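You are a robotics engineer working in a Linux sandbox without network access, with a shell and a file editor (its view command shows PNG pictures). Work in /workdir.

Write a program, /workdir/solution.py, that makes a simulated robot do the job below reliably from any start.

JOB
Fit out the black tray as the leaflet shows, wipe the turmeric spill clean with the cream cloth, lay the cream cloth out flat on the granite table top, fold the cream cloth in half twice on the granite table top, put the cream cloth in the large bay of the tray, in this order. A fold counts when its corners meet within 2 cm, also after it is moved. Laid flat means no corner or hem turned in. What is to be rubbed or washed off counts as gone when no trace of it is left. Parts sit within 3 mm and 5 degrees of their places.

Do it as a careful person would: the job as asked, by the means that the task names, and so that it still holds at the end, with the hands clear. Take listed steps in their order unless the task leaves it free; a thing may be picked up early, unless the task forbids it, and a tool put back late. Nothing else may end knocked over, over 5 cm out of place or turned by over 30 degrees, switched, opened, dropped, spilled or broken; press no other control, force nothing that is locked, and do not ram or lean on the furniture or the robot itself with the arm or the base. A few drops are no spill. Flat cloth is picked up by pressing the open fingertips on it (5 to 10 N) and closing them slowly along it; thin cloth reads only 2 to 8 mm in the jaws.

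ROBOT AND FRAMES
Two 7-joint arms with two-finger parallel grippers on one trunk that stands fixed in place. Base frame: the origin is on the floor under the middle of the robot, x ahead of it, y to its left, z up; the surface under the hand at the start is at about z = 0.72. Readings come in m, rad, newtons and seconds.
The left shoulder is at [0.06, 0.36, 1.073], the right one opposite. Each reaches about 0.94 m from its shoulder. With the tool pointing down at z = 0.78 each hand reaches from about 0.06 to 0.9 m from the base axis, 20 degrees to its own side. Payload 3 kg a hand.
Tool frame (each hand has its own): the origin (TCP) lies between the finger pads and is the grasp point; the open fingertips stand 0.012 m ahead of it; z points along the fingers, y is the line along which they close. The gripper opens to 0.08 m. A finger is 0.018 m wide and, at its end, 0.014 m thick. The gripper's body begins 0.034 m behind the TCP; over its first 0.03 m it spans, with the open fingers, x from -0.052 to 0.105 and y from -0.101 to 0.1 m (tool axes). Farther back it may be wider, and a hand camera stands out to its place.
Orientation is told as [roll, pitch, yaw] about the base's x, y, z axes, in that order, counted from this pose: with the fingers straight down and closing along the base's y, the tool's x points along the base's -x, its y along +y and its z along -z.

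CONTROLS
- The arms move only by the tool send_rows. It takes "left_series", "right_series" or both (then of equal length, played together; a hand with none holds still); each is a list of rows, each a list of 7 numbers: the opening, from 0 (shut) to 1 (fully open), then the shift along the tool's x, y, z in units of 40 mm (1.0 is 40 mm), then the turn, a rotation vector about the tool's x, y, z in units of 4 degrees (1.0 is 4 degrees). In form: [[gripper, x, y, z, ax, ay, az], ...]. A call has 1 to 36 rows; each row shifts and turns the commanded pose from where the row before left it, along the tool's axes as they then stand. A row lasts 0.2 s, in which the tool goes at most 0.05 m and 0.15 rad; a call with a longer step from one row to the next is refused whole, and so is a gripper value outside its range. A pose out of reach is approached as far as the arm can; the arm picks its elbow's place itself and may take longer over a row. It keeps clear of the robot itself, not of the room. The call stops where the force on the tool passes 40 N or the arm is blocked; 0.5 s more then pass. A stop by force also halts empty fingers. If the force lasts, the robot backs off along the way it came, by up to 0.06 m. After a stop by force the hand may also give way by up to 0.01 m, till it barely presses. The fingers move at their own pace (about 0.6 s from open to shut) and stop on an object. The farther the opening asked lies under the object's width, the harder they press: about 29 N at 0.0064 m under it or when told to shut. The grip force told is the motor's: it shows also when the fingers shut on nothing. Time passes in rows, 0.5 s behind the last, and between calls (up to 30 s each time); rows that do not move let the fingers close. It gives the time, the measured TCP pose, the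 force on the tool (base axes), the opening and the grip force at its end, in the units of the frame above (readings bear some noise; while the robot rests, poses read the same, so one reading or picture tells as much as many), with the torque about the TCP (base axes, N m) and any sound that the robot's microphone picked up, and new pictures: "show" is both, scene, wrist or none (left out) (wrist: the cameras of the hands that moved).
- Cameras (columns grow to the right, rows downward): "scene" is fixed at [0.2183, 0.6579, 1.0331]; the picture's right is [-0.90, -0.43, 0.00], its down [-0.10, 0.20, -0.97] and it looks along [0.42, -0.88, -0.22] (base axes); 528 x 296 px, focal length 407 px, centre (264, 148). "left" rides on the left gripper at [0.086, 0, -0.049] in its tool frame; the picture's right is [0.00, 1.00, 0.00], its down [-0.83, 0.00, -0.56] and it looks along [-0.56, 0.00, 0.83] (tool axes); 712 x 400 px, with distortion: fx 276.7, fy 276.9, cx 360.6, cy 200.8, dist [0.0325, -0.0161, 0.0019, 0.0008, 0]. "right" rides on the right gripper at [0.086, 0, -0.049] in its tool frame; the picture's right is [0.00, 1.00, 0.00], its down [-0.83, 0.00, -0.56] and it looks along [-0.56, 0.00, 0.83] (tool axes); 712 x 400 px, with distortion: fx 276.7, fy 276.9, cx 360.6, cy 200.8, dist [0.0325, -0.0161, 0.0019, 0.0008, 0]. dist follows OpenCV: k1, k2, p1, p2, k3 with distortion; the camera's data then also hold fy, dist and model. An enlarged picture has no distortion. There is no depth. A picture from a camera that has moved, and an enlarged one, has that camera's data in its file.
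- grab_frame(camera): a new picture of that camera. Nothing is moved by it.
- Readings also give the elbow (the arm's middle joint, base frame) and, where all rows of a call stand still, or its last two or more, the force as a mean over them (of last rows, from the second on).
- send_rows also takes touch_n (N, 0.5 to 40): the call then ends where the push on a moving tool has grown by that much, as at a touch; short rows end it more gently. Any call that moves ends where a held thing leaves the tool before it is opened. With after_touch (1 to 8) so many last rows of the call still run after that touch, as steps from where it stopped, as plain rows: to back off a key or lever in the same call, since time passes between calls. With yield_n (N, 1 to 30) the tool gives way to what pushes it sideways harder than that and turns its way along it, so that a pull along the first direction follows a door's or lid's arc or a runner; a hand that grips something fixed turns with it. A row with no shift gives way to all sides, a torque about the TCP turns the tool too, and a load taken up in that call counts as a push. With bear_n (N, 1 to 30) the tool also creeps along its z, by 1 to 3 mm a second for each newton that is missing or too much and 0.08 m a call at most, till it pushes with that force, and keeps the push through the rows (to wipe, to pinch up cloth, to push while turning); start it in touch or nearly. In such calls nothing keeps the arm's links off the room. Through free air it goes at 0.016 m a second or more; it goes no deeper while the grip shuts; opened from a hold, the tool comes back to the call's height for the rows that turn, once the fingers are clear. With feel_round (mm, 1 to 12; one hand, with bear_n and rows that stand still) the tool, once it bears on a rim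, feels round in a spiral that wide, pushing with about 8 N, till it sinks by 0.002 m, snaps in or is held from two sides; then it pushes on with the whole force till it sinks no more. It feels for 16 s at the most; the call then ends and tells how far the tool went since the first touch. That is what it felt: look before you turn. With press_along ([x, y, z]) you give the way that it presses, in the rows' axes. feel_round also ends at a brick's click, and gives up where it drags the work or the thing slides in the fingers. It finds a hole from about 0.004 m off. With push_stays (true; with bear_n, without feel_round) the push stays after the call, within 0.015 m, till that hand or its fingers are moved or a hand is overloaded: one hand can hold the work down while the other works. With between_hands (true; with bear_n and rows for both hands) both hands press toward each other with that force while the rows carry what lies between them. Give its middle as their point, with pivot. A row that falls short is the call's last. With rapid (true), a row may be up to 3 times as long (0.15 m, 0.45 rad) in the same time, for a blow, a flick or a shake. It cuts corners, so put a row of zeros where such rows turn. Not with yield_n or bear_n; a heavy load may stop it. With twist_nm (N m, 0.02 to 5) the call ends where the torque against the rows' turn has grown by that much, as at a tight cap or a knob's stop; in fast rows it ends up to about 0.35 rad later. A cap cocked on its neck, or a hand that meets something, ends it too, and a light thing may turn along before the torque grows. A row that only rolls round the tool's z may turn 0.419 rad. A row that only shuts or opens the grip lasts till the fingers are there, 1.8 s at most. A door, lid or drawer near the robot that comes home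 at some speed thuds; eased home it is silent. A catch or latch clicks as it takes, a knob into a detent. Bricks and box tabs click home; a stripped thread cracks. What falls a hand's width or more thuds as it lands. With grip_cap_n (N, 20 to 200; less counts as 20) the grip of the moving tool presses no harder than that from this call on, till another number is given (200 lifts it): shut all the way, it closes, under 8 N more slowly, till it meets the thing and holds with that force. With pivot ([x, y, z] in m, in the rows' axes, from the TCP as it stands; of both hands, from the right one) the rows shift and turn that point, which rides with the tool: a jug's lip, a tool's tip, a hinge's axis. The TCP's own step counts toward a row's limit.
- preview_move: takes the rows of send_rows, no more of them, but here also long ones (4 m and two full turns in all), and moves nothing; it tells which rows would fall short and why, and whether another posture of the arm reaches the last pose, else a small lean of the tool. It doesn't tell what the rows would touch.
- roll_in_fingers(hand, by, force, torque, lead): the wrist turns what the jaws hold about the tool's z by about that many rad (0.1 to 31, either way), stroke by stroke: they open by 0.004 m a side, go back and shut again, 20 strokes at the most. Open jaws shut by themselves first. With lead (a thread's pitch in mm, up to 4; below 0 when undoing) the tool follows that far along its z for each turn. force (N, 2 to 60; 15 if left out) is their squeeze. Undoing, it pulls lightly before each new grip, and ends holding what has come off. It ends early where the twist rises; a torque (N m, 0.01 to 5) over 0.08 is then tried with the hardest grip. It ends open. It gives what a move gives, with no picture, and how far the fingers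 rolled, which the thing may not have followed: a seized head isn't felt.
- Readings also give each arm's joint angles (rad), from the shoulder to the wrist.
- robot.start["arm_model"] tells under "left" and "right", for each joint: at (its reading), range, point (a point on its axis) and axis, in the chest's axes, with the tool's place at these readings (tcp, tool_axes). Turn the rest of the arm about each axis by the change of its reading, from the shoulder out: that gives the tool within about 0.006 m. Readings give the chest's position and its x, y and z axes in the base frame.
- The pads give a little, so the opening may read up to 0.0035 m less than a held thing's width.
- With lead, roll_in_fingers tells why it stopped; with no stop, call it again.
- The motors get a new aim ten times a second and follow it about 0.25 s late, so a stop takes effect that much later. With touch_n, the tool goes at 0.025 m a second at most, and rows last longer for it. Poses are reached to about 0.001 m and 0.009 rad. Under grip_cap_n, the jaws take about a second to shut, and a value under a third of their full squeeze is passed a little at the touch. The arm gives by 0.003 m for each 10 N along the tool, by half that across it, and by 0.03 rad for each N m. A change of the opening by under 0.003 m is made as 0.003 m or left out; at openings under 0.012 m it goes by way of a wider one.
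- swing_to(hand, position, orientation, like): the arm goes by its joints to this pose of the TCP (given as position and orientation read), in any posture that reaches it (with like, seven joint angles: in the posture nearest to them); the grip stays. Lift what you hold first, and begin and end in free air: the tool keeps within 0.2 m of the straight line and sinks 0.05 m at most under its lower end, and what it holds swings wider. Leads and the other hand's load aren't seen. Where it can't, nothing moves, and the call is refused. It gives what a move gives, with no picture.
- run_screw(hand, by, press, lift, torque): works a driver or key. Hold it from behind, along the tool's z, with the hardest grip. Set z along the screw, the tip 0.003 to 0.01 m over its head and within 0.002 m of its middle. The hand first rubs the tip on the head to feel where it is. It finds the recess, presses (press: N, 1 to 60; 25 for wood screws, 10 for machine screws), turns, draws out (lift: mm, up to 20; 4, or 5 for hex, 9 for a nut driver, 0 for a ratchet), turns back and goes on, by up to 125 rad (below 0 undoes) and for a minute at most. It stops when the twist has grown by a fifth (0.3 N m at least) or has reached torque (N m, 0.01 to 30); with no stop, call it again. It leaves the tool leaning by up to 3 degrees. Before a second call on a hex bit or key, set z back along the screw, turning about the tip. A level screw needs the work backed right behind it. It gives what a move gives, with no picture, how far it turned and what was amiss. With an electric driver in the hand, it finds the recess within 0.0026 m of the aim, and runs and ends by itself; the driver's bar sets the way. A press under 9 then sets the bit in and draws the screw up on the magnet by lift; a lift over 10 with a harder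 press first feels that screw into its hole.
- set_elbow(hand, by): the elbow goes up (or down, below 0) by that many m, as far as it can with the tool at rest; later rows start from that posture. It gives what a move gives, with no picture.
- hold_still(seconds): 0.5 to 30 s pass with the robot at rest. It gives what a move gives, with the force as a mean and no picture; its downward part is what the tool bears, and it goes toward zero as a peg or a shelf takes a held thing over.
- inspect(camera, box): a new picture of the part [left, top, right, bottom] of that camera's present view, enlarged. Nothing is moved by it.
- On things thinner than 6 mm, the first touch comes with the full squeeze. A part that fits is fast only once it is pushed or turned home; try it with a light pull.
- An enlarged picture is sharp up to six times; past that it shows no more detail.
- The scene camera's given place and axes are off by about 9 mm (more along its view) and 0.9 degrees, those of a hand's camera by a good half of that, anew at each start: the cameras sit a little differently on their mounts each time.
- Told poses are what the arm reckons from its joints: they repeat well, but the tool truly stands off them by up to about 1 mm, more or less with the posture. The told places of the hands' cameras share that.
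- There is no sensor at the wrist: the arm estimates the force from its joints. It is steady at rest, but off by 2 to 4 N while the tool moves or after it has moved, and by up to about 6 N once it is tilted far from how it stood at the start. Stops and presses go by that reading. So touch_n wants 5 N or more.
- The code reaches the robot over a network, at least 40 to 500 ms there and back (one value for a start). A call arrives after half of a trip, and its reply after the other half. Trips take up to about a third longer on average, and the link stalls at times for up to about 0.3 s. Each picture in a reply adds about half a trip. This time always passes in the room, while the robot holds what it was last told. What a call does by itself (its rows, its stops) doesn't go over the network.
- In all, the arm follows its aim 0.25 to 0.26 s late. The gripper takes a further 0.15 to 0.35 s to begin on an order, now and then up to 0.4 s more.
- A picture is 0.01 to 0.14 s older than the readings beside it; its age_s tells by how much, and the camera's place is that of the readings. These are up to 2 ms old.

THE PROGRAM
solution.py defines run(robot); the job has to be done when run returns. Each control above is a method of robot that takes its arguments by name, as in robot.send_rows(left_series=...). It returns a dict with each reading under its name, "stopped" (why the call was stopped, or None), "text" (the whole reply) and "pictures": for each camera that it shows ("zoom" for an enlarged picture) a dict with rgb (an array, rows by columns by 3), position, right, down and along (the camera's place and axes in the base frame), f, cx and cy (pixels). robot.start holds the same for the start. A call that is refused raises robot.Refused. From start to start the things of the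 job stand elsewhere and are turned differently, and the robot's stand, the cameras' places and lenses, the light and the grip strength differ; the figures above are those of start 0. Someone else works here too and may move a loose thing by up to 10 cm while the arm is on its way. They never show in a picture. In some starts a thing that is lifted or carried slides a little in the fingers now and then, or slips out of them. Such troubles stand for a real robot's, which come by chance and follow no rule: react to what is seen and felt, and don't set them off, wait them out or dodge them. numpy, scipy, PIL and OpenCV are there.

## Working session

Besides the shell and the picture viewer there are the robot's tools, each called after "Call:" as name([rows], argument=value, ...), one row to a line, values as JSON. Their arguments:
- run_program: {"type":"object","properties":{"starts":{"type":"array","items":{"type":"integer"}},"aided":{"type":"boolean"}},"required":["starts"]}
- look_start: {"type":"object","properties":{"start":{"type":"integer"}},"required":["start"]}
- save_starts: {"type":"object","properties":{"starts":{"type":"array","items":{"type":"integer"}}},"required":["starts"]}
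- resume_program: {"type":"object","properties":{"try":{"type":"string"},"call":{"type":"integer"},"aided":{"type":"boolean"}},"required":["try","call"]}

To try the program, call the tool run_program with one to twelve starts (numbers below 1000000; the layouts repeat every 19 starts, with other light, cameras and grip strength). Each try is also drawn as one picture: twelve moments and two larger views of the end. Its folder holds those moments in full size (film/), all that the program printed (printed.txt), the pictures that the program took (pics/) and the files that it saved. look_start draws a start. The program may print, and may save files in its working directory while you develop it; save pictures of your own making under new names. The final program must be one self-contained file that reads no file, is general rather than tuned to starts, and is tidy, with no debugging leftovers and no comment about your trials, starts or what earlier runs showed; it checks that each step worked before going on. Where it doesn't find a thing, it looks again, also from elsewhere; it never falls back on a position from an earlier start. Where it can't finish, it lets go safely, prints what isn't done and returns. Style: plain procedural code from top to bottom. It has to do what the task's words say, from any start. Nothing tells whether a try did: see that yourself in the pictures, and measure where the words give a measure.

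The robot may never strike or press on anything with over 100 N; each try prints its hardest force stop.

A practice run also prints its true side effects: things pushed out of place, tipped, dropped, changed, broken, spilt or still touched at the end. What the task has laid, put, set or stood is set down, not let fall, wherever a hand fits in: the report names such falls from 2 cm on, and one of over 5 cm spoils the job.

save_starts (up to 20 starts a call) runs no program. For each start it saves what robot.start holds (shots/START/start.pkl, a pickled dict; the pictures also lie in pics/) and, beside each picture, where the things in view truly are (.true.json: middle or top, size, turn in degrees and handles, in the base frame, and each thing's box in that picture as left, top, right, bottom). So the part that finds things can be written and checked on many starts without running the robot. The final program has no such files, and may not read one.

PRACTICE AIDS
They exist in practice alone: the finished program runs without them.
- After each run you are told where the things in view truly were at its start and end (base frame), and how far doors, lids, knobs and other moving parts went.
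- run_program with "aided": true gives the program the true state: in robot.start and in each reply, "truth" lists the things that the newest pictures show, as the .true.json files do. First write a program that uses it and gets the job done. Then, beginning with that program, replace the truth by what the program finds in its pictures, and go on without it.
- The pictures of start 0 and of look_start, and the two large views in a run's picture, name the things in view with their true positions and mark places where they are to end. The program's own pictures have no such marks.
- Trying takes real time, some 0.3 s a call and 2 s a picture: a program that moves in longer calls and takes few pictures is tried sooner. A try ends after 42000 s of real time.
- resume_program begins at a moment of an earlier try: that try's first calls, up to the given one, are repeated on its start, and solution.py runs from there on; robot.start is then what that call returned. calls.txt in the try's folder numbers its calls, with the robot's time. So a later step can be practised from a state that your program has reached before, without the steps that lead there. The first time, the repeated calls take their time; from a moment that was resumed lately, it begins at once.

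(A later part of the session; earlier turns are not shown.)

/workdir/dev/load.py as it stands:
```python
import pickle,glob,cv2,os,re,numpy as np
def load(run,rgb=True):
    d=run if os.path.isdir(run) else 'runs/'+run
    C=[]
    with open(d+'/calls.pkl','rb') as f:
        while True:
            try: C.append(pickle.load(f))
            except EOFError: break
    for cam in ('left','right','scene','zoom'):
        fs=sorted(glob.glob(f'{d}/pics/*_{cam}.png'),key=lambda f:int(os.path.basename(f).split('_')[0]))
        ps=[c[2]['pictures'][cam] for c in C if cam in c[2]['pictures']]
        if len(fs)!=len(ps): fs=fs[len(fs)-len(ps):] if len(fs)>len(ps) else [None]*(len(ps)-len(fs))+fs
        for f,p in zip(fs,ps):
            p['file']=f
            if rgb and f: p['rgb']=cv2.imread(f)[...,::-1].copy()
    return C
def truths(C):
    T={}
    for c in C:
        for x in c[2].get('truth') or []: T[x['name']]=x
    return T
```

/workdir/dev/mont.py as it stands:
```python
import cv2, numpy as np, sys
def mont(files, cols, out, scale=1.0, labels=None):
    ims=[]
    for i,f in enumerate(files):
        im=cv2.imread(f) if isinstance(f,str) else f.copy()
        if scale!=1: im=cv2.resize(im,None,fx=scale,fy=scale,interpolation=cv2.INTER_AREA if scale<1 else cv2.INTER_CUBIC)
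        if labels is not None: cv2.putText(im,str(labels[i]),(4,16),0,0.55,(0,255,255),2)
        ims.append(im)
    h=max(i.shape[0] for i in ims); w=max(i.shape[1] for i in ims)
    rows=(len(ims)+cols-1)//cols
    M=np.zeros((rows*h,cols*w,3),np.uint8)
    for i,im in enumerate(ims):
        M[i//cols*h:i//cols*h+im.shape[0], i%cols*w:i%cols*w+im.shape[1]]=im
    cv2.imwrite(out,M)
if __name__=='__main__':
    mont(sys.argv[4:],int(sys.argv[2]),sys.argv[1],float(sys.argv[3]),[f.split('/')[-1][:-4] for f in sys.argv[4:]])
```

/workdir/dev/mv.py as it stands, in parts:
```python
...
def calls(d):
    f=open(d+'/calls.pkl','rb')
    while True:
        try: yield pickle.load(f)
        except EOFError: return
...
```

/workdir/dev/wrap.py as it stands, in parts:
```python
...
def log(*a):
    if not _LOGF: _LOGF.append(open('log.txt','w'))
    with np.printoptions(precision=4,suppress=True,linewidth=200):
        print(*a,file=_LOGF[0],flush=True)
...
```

View /workdir/view/a.png

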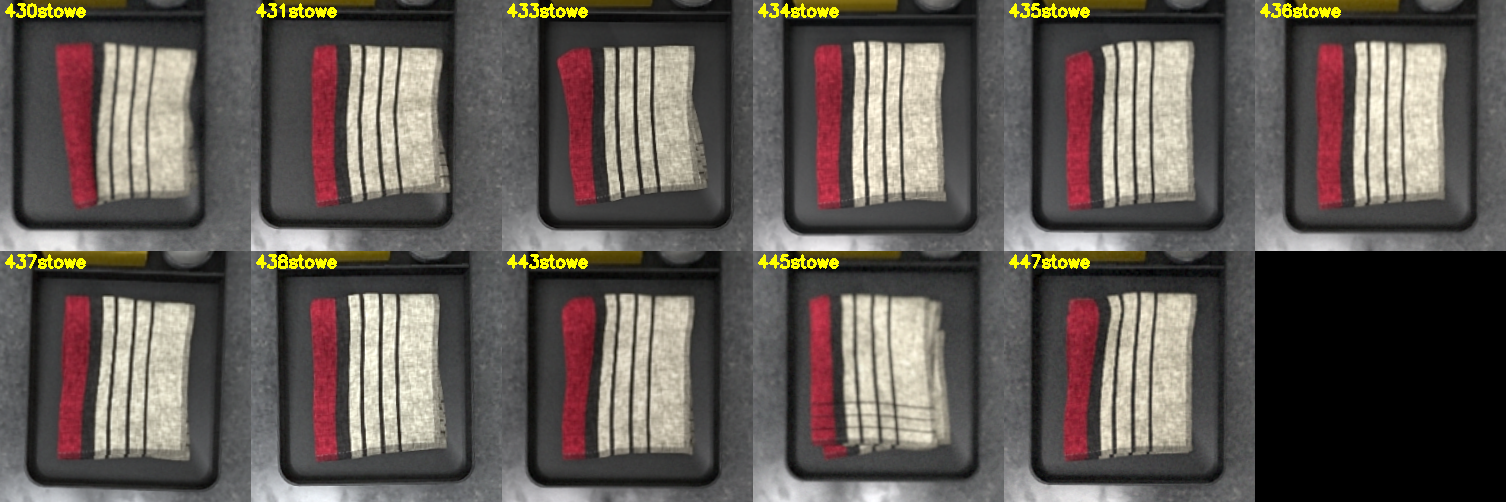

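```bash
cd /workdir && cat > dev/pk.py <<'E'
# pk.py RUN starts tags W [crop]: the peek pictures before the given TRUTH tags
import sys,glob,cv2,os,re; sys.path.insert(0,'dev')
from mont import mont
a=sys.argv; ims=[];L=[]
tags=a[3].split(',')
for s in a[2].split(','):
    d=glob.glob(f'runs/{a[1]}_*{s}')[0]
    fs=sorted(glob.glob(d+'/pics/*_left.png')+glob.glob(d+'/pics/*_right.png'),key=lambda f:int(os.path.basename(f).split('_')[0]))
    lines=open(d+'/log.txt').read().split('\n')
    grabs=[i for i,l in enumerate(lines) if 'grab_frame' in l]
    fs=fs[-len(grabs):]
    for t in tags:
        off=0
        if '+' in t or '-' in t: t,off=re.match(r'(\w+)([+-]\d+)',t).groups(); off=int(off)
        i=[i for i,l in enumerate(lines) if l.startswith(('TRUTH '+t+' ','STAGE '+t+' '))][-1]
        k=max(j for j,g in enumerate(grabs) if g<i)+off
        im=cv2.imread(fs[k])[::-1,::-1]
        x0,y0,x1,y1=map(int,a[5:9]) if len(a)>5 else (0,0,712,400); im=im[y0:y1,x0:x1]
        W=int(a[4]); ims.append(cv2.resize(im,(W,W*im.shape[0]//im.shape[1]),interpolation=cv2.INTER_AREA)); L.append(s+' '+t+(str(off) if off else ''))
mont(ims,len(tags) if len(tags)>2 else 4,'view/a.png',1,L)
E
python3 dev/pk.py 083 430,431,445,433,436 overhang+1,held,in 480; for s in 430 431 445 433 436; do grep -E "TRUTH (fold2|overhang|held|in|stowed) " runs/083_start$s/log.txt; done
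```

```text
TRUTH fold2 [[0.463, 0.297, 0.723], [0.451, 0.301, 0.723], [0.456, 0.301, 0.721], [0.465, 0.306, 0.723]] 0.27 0.749
TRUTH overhang [[0.448, 0.645, 0.722], [0.452, 0.657, 0.722], [0.451, 0.651, 0.715], [0.457, 0.643, 0.722]] 0.28 0.75
TRUTH held [[0.45, 0.655, 0.729], [0.455, 0.667, 0.733], [0.453, 0.662, 0.723], [0.458, 0.652, 0.728]] 0.27 0.749
TRUTH in [[0.472, -0.056, 0.759], [0.516, -0.059, 0.725], [0.473, -0.052, 0.771], [0.481, -0.051, 0.761]] 0.24 0.779
TRUTH stowed [[0.523, -0.474, 0.726], [0.533, -0.486, 0.726], [0.524, -0.476, 0.73], [0.529, -0.468, 0.728]] 0.26 0.762
TRUTH fold2 [[0.444, 0.343, 0.723], [0.442, 0.347, 0.725], [0.446, 0.353, 0.721], [0.444, 0.353, 0.723]] 0.27 0.757
TRUTH overhang [[0.439, 0.705, 0.709], [0.443, 0.707, 0.71], [0.449, 0.7, 0.706], [0.448, 0.704, 0.708]] 0.27 0.75
TRUTH held [[0.443, 0.718, 0.718], [0.448, 0.719, 0.721], [0.451, 0.716, 0.717], [0.451, 0.717, 0.719]] 0.26 0.749
TRUTH in [[0.473, -0.067, 0.766], [0.524, -0.055, 0.725], [0.479, -0.035, 0.786], [0.481, -0.059, 0.765]] 0.24 0.786
TRUTH stowed [[0.577, -0.434, 0.738], [0.586, -0.434, 0.732], [0.583, -0.424, 0.737], [0.582, -0.426, 0.734]] 0.26 0.751
TRUTH fold2 [[0.458, 0.304, 0.721], [0.463, 0.303, 0.723], [0.45, 0.306, 0.721], [0.456, 0.31, 0.726]] 0.26 0.75
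TRUTH overhang [[0.453, 0.649, 0.714], [0.453, 0.646, 0.722], [0.456, 0.658, 0.717], [0.461, 0.654, 0.725]] 0.28 0.748
TRUTH held [[0.456, 0.66, 0.72], [0.454, 0.655, 0.726], [0.46, 0.669, 0.728], [0.464, 0.663, 0.734]] 0.27 0.748
TRUTH in [[0.475, -0.04, 0.771], [0.476, -0.048, 0.756], [0.479, -0.058, 0.774], [0.484, -0.056, 0.767]] 0.24 0.78
TRUTH stowed [[0.521, -0.443, 0.736], [0.518, -0.439, 0.727], [0.525, -0.459, 0.73], [0.529, -0.456, 0.726]] 0.27 0.752
TRUTH fold2 [[0.458, 0.297, 0.725], [0.454, 0.302, 0.728], [0.46, 0.297, 0.721], [0.459, 0.313, 0.725]] 0.26 0.761
TRUTH overhang [[0.456, 0.656, 0.721], [0.462, 0.658, 0.724], [0.455, 0.651, 0.712], [0.471, 0.654, 0.721]] 0.27 0.76
TRUTH held [[0.457, 0.662, 0.738], [0.464, 0.664, 0.744], [0.456, 0.662, 0.725], [0.471, 0.659, 0.735]] 0.26 0.76
TRUTH in [[0.479, -0.056, 0.778], [0.493, -0.073, 0.764], [0.477, -0.05, 0.775], [0.492, -0.051, 0.774]] 0.24 0.779
TRUTH stowed [[0.531, -0.466, 0.73], [0.537, -0.468, 0.725], [0.53, -0.457, 0.735], [0.543, -0.456, 0.731]] 0.26 0.754
TRUTH fold2 [[0.461, 0.296, 0.723], [0.465, 0.298, 0.726], [0.46, 0.3, 0.721], [0.457, 0.299, 0.723]] 0.26 0.747
TRUTH overhang [[0.454, 0.652, 0.718], [0.456, 0.649, 0.722], [0.457, 0.649, 0.709], [0.456, 0.655, 0.716]] 0.27 0.746
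TRUTH held [[0.455, 0.662, 0.727], [0.459, 0.658, 0.731], [0.459, 0.664, 0.72], [0.457, 0.665, 0.727]] 0.27 0.746
TRUTH in [[0.475, -0.058, 0.766], [0.483, -0.062, 0.753], [0.479, -0.042, 0.779], [0.478, -0.056, 0.767]] 0.25 0.781
TRUTH stowed [[0.571, -0.456, 0.727], [0.575, -0.454, 0.725], [0.575, -0.453, 0.732], [0.572, -0.455, 0.728]] 0.27 0.747
```

View /workdir/view/a.png

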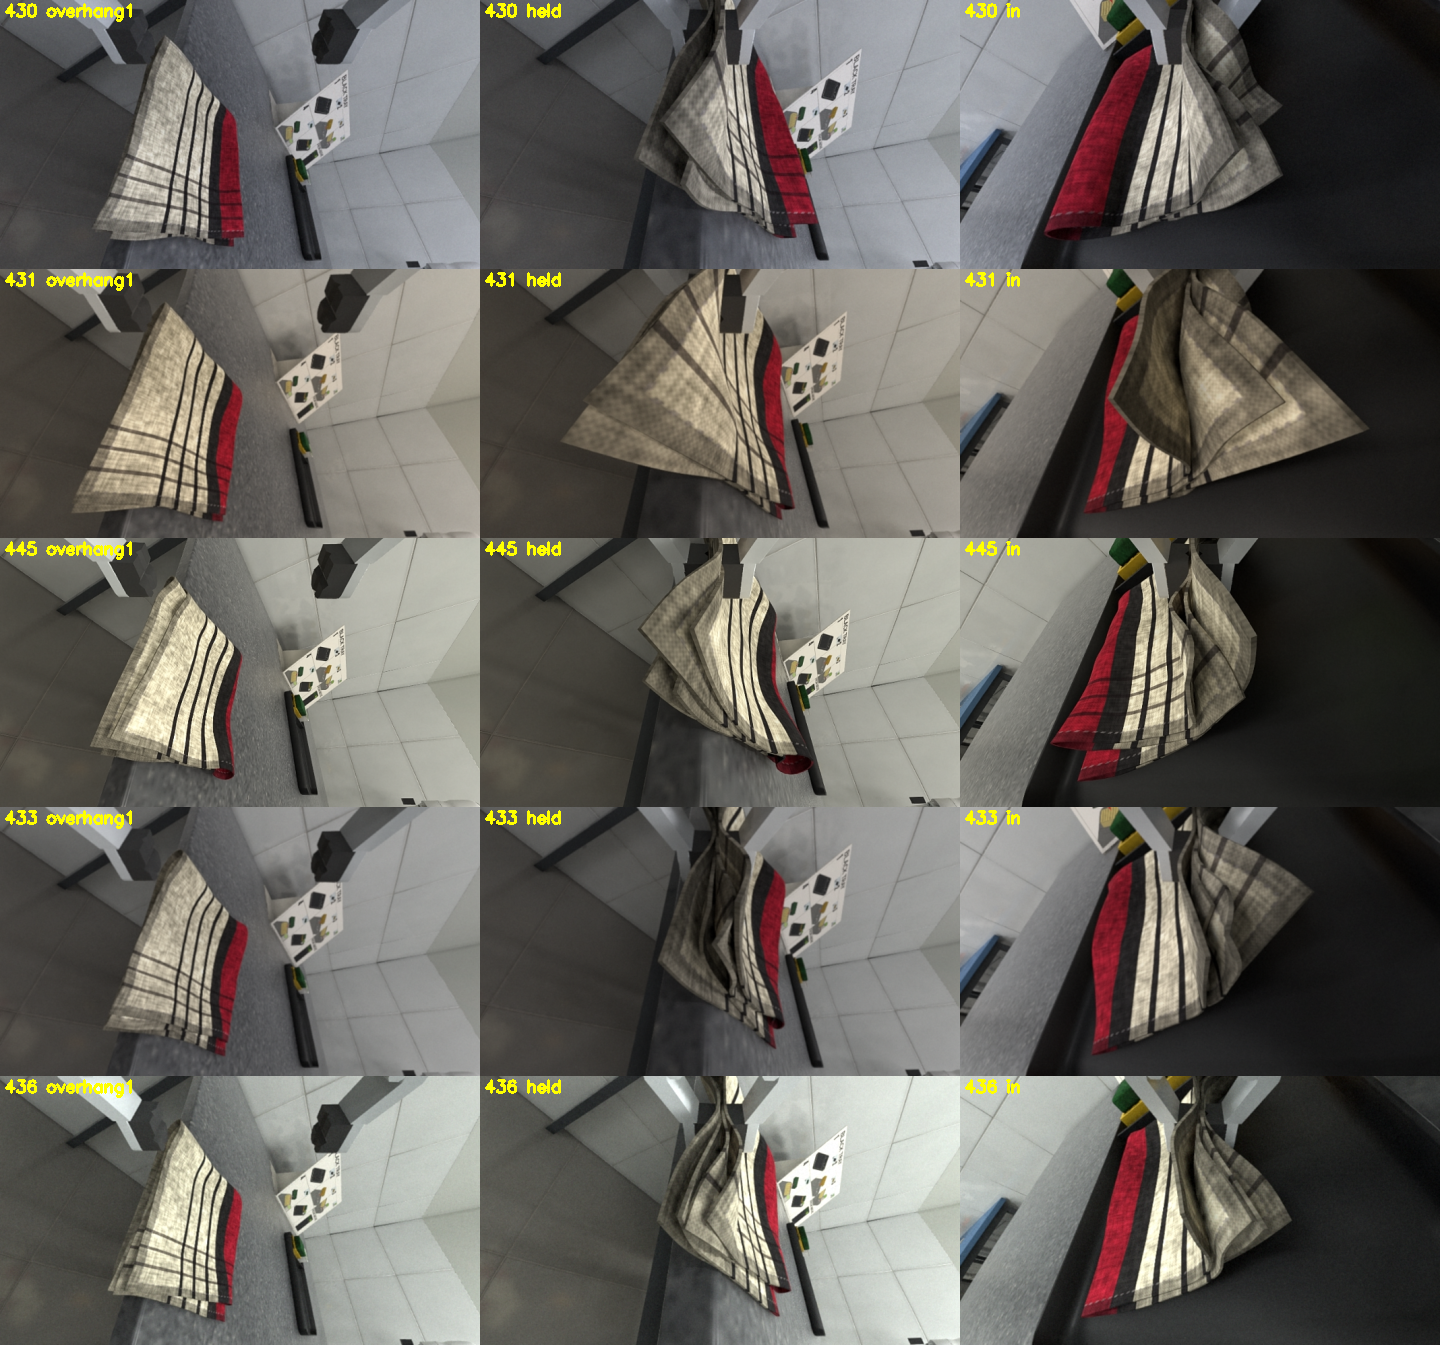

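```bash
cd /workdir && for s in 430 433 445 436; do echo $s; awk '/^STAGE edge/,/^STAGE fold1/' runs/083_start$s/log.txt | grep -E "^flat" | tail -1;  awk '/^STAGE flat/,/^STAGE fold2/' runs/083_start$s/log.txt | grep -E "^(TRUTH|near|WIDTH|size|strip|drawn)" | cut -c1-170; done; python3 dev/pk.py 083 430,433,445,436 flat,rel1-2,rel1-1,rel1,fold1+1 340 100 0 612 400
```

```text
430
flat [-11.  -0.  -8.  -6.] [-2. -3. -2.  5.] [[0.404, 0.271], [0.401, -0.073], [0.679, -0.066], [0.677, 0.281]]
TRUTH flat [[0.675, 0.281, 0.725], [0.402, 0.272, 0.721], [0.4, -0.074, 0.721], [0.68, -0.065, 0.722]] 1.0 0.733
WIDTH 0.0062 0.0027
WIDTH 0.002 0.0027
near [0.4178 0.2707] [ 0.4155 -0.074 ]
TRUTH rel1 [[0.429, 0.274, 0.723], [0.417, 0.274, 0.721], [0.407, -0.081, 0.721], [0.433, -0.076, 0.741]] 0.52 0.741
TRUTH s [[0.432, 0.274, 0.723], [0.42, 0.275, 0.721], [0.393, -0.078, 0.721], [0.406, -0.074, 0.735]] 0.54 0.737
TRUTH fold1 [[0.432, 0.274, 0.723], [0.42, 0.275, 0.721], [0.393, -0.078, 0.721], [0.406, -0.074, 0.735]] 0.54 0.737
size [  1. -10.   4.   9.]
strip [-0.0619 -0.3777] 0.0734308656313134 0.3495167372405486
strip [-0.0002 -0.0013] 0.0041151906144643036 0.3495167372405486
WIDTH 0.0029
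drawn 0.0015000000000000013
TRUTH arc [[0.465, 0.308, 0.762], [0.455, 0.306, 0.759], [0.457, 0.301, 0.721], [0.469, 0.306, 0.734]] 0.26 0.768
size [10. -3.  5.  0.]
433
flat [-10.  -2. -10.  -3.] [-1. -2. -2.  2.] [[0.447, 0.272], [0.453, -0.073], [0.73, -0.064], [0.723, 0.28]]
TRUTH flat [[0.723, 0.28, 0.721], [0.446, 0.273, 0.721], [0.453, -0.077, 0.721], [0.732, -0.065, 0.722]] 1.0 0.73
WIDTH 0.0022 0.0029
WIDTH 0.0022 0.0029
near [0.4665 0.279 ] [ 0.4692 -0.0722]
TRUTH rel1 [[0.471, 0.279, 0.735], [0.466, 0.28, 0.721], [0.467, -0.076, 0.721], [0.474, -0.057, 0.738]] 0.53 0.738
TRUTH s [[0.427, 0.271, 0.734], [0.425, 0.272, 0.721], [0.474, -0.08, 0.721], [0.47, -0.061, 0.733]] 0.52 0.738
TRUTH fold1 [[0.427, 0.271, 0.734], [0.425, 0.272, 0.721], [0.474, -0.08, 0.721], [0.47, -0.061, 0.733]] 0.52 0.738
size [-2. -5. -0. 11.]
strip [ 0.0171 -0.3738] -0.12909831096630953 0.3548552006495998
strip [ 0.0019 -0.0023] -0.013555055591178977 0.3548552006495998
WIDTH 0.0031
drawn 0.003500000000000003
TRUTH arc [[0.458, 0.3, 0.743], [0.458, 0.303, 0.745], [0.46, 0.297, 0.721], [0.46, 0.313, 0.73]] 0.26 0.763
size [ 6. -3.  1. -4.]
445
flat [ -8.  -3. -10.  -0.] [-1.  2.  4. -0.] [[0.422, 0.262], [0.439, -0.084], [0.714, -0.066], [0.7, 0.278]]
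TRUTH flat [[0.438, -0.087, 0.721], [0.715, -0.069, 0.721], [0.701, 0.28, 0.721], [0.421, 0.261, 0.722]] 1.0 0.731
WIDTH 0.0041 0.0025
WIDTH 0.0025 0.0025
near [0.4432 0.2659] [ 0.4485 -0.0845]
TRUTH rel1 [[0.446, -0.088, 0.721], [0.463, -0.082, 0.74], [0.436, 0.263, 0.732], [0.442, 0.262, 0.722]] 0.53 0.74
TRUTH s [[0.438, -0.084, 0.721], [0.446, -0.083, 0.734], [0.435, 0.263, 0.73], [0.442, 0.262, 0.722]] 0.53 0.739
TRUTH fold1 [[0.438, -0.084, 0.721], [0.446, -0.083, 0.734], [0.435, 0.263, 0.73], [0.442, 0.262, 0.722]] 0.53 0.739
size [  3. -13.  -1.  13.]
strip [-0.0169 -0.3878] -0.008421388875767821 0.34734030078580036
strip [ 0.0036 -0.006 ] -0.021920150064782984 0.34734030078580036
strip [ 0.0004 -0.0015] 0.0019313304065553538 0.34734030078580036
WIDTH 0.0032
drawn 0.0025000000000000022
TRUTH arc [[0.458, 0.304, 0.721], [0.467, 0.305, 0.734], [0.456, 0.307, 0.743], [0.461, 0.314, 0.759]] 0.26 0.77
size [  2. -11.   5. -11.]
436
flat [-10.  -4.  -7.  -5.] [1. 5. 0. 6.] [[0.445, 0.271], [0.457, -0.073], [0.733, -0.064], [0.718, 0.283]]
TRUTH flat [[0.719, 0.282, 0.721], [0.444, 0.27, 0.721], [0.457, -0.076, 0.721], [0.734, -0.066, 0.722]] 1.0 0.73
WIDTH 0.0044 0.0028
WIDTH 0.0026 0.0028
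near [0.465  0.2775] [ 0.4755 -0.074 ]
TRUTH rel1 [[0.458, 0.275, 0.729], [0.463, 0.278, 0.722], [0.474, -0.077, 0.721], [0.485, -0.077, 0.741]] 0.53 0.741
TRUTH s [[0.458, 0.275, 0.728], [0.463, 0.278, 0.722], [0.473, -0.076, 0.721], [0.474, -0.077, 0.734]] 0.53 0.737
TRUTH fold1 [[0.458, 0.275, 0.728], [0.463, 0.278, 0.722], [0.473, -0.076, 0.721], [0.474, -0.077, 0.734]] 0.53 0.737
size [ 2. -3. -3.  8.]
strip [ 0.0157 -0.3745] -0.04075118388560828 0.35719892374659046
strip [ 0.0027 -0.0019] -0.010725911946184219 0.35719892374659046
WIDTH 0.003
drawn 0.0025000000000000022
TRUTH arc [[0.465, 0.297, 0.738], [0.469, 0.301, 0.749], [0.46, 0.3, 0.721], [0.46, 0.299, 0.733]] 0.26 0.762
size [ 1. -2. -3.  1.]
```

View /workdir/view/a.png

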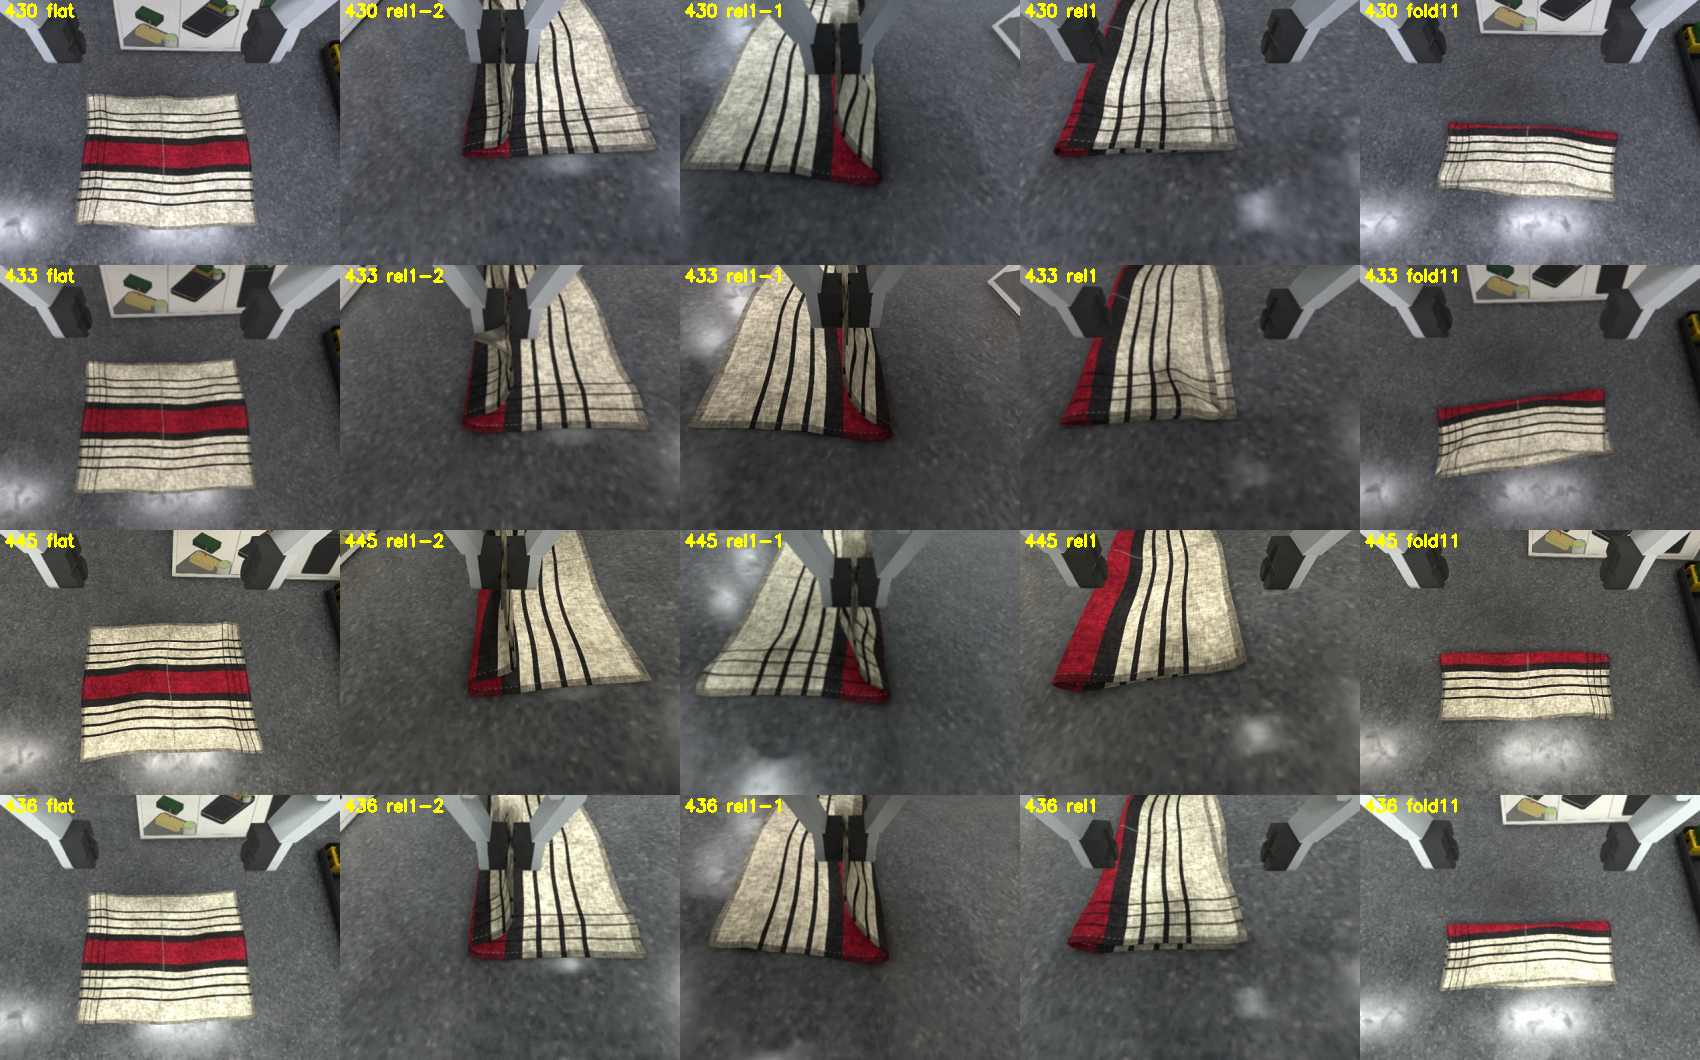

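```bash
cd /workdir && cp -r src src_083 && cat dev/sub.py dev/resume.py && ls dev && sed -n 1,40p dev/rimv.py && python3 - <<'E'
import pickle
f=open('runs/083_start432/calls.pkl','rb')
while True:
    try: n,k,d=pickle.load(f)
    except EOFError: break
    for x in d.get('truth') or []:
        if 'rack' in x['name']: last=x
print(last)
E
```

```text
def sub(path,old,new):
    s=open(path).read()
    assert s.count(old)==1,(path,s.count(old),old[:60])
    open(path,'w').write(s.replace(old,new))
def redef(path,name,new):
    "replace a top-level function"
    import re
    s=open(path).read()
    m=re.search(r'^def %s\(.*?(?=^\S(?<!\)))'%name,s+'\nX',re.S|re.M)
    a=m.start(); m2=re.compile(r'\n\n\n(?=\S)|\n*\Z').search(s,a); 
    end=m2.start()
    new=new.strip('\n')
    s=s[:a]+new+s[end:] if new else s[:a]+s[m2.end():]
    open(path,'w').write(s.rstrip('\n')+'\n')
# resume.py STATE.pkl 'code' : development build that starts from a dumped state
import sys,pickle,base64,subprocess
b=base64.b64encode(open(sys.argv[1],'rb').read()).decode()
open('/tmp/res.py','w').write('''

def run(robot):
    import base64,pickle
    begin(robot); state.update(pickle.loads(base64.b64decode("%s")))
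    if 'time' not in robot.start: state['reading']=robot.hold_still(seconds=0.5)
    for h in HANDS: state['grip'][h]=0.0 if state['reading'][h+'_finger_force']>5 else opening(h)
'''%b+''.join('    '+l+'\n' for l in sys.argv[2].split('\n')))
subprocess.run(['dev/build.sh','/tmp/res.py'])
after.py
all.py
build.sh
cal.py
cal004.pkl
e1.py
e2.py
e3.py
ed.py
ends.py
exp.py
f.py
f1.py
ft.py
g.sh
gaps.py
geo.py
h.py
holds.py
k.py
l.sh
last.py
lib0.py
load.py
mont.py
mv.py
pics.py
pk.py
r.sh
resume.py
rimv.py
s.sh
seats.py
some.py
sub.py
sv.py
sz.py
t.py
t.sh
t2.py
tab.py
tail.py
top.py
tr.py
undef.py
v.sh
v11.sh
wrap.py
x1.py
x10.py
x11.py
x12.py
x2.py
x3.py
x4.py
x5.py
x6.py
x7.py
x8.py
x9.py
xl.py
xl2.py
xl3.py
y1.py
y10.py
y11.py
y12.py
y13.py
y14.py
y15.py
y16.py
y17.py
y18.py
y19.py
y2.py
y3.py
y4.py
y5.py
y6.py
y7.py
y8.py
y9.py
z1.py
# rimv.py: all low tray views of some runs; refit, compare with truth, draw some
import sys,glob,pickle; sys.path.insert(0,'dev')
from load import *
from mont import mont
for f in sorted(glob.glob('src/*.py')): exec(open(f).read())
def log(*a): pass
ims=[];L=[]
for r in sorted(sum([glob.glob('runs/'+a+'*') for a in sys.argv[1].split(',')],[])):
    C=load(r,rgb=False); state.clear(); st=sorted(glob.glob(r+'/state_begun.pkl')+glob.glob(r+'/state_fitted.pkl'))[0]; state.update(pickle.load(open(st,'rb')))
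    lines=open(r+'/log.txt').read().split('\n'); out=[]
    ks=[int(lines[i-1].split()[0][1:]) for i,l in enumerate(lines) if l.startswith('rim') and lines[i-1].startswith('  #')]
    for j,k in enumerate(ks[:9]):
        state['reading']=C[k-1][2]; p=C[k][2]['pictures']['right']; p['rgb']=cv2.imread(p['file'])[...,::-1].copy(); view=hand_view('right',p)
        t=[x for x in C[k][2]['truth'] if x['name']=='black tray'][0]
        T=frame_on_table(t['centre'],np.radians(t['yaw']+90)); f=fit_rim(view,T)
        out.append(('H' if p['position'][2]>1 else '')+('-' if f is None else '%.1f,%.1f/%.1f'%(*(1000*(placed(f,PINS[1])-placed(T,PINS[1])))[:2],np.degrees(heading(f[1][:,0]))-t['yaw']-90)))
        if r[-3:] in sys.argv[2:] and j==3:
            im=np.clip(view['rgb']*110,0,255).astype(np.uint8)[...,::-1].copy()
            for fr,c in ((T,(0,255,0)),(f,(0,0,255))):
                if fr is None: continue
                cs=np.c_[CORNER_SIGNS,np.ones(4)]*TRAY_RIM
                for q in project(view,placed(fr,np.linspace(cs,np.roll(cs,1,0),60).reshape(-1,3))): cv2.circle(im,tuple(np.clip(q,-9,999).astype(int)),1,c,-1)
            ims.append(im[::-1,::-1].copy()); L.append(r[-3:])
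    print(r[-3:],*out)
if ims: mont(ims,2,'view/a.png',1,L)
{'name': 'yellow rack', 'centre': [0.706, -0.219, 0.752], 'size': [0.11, 0.052, 0.028], 'yaw': -97.0, 'tilt': 14, 'foot_top_z': [0.724, 0.779]}
```

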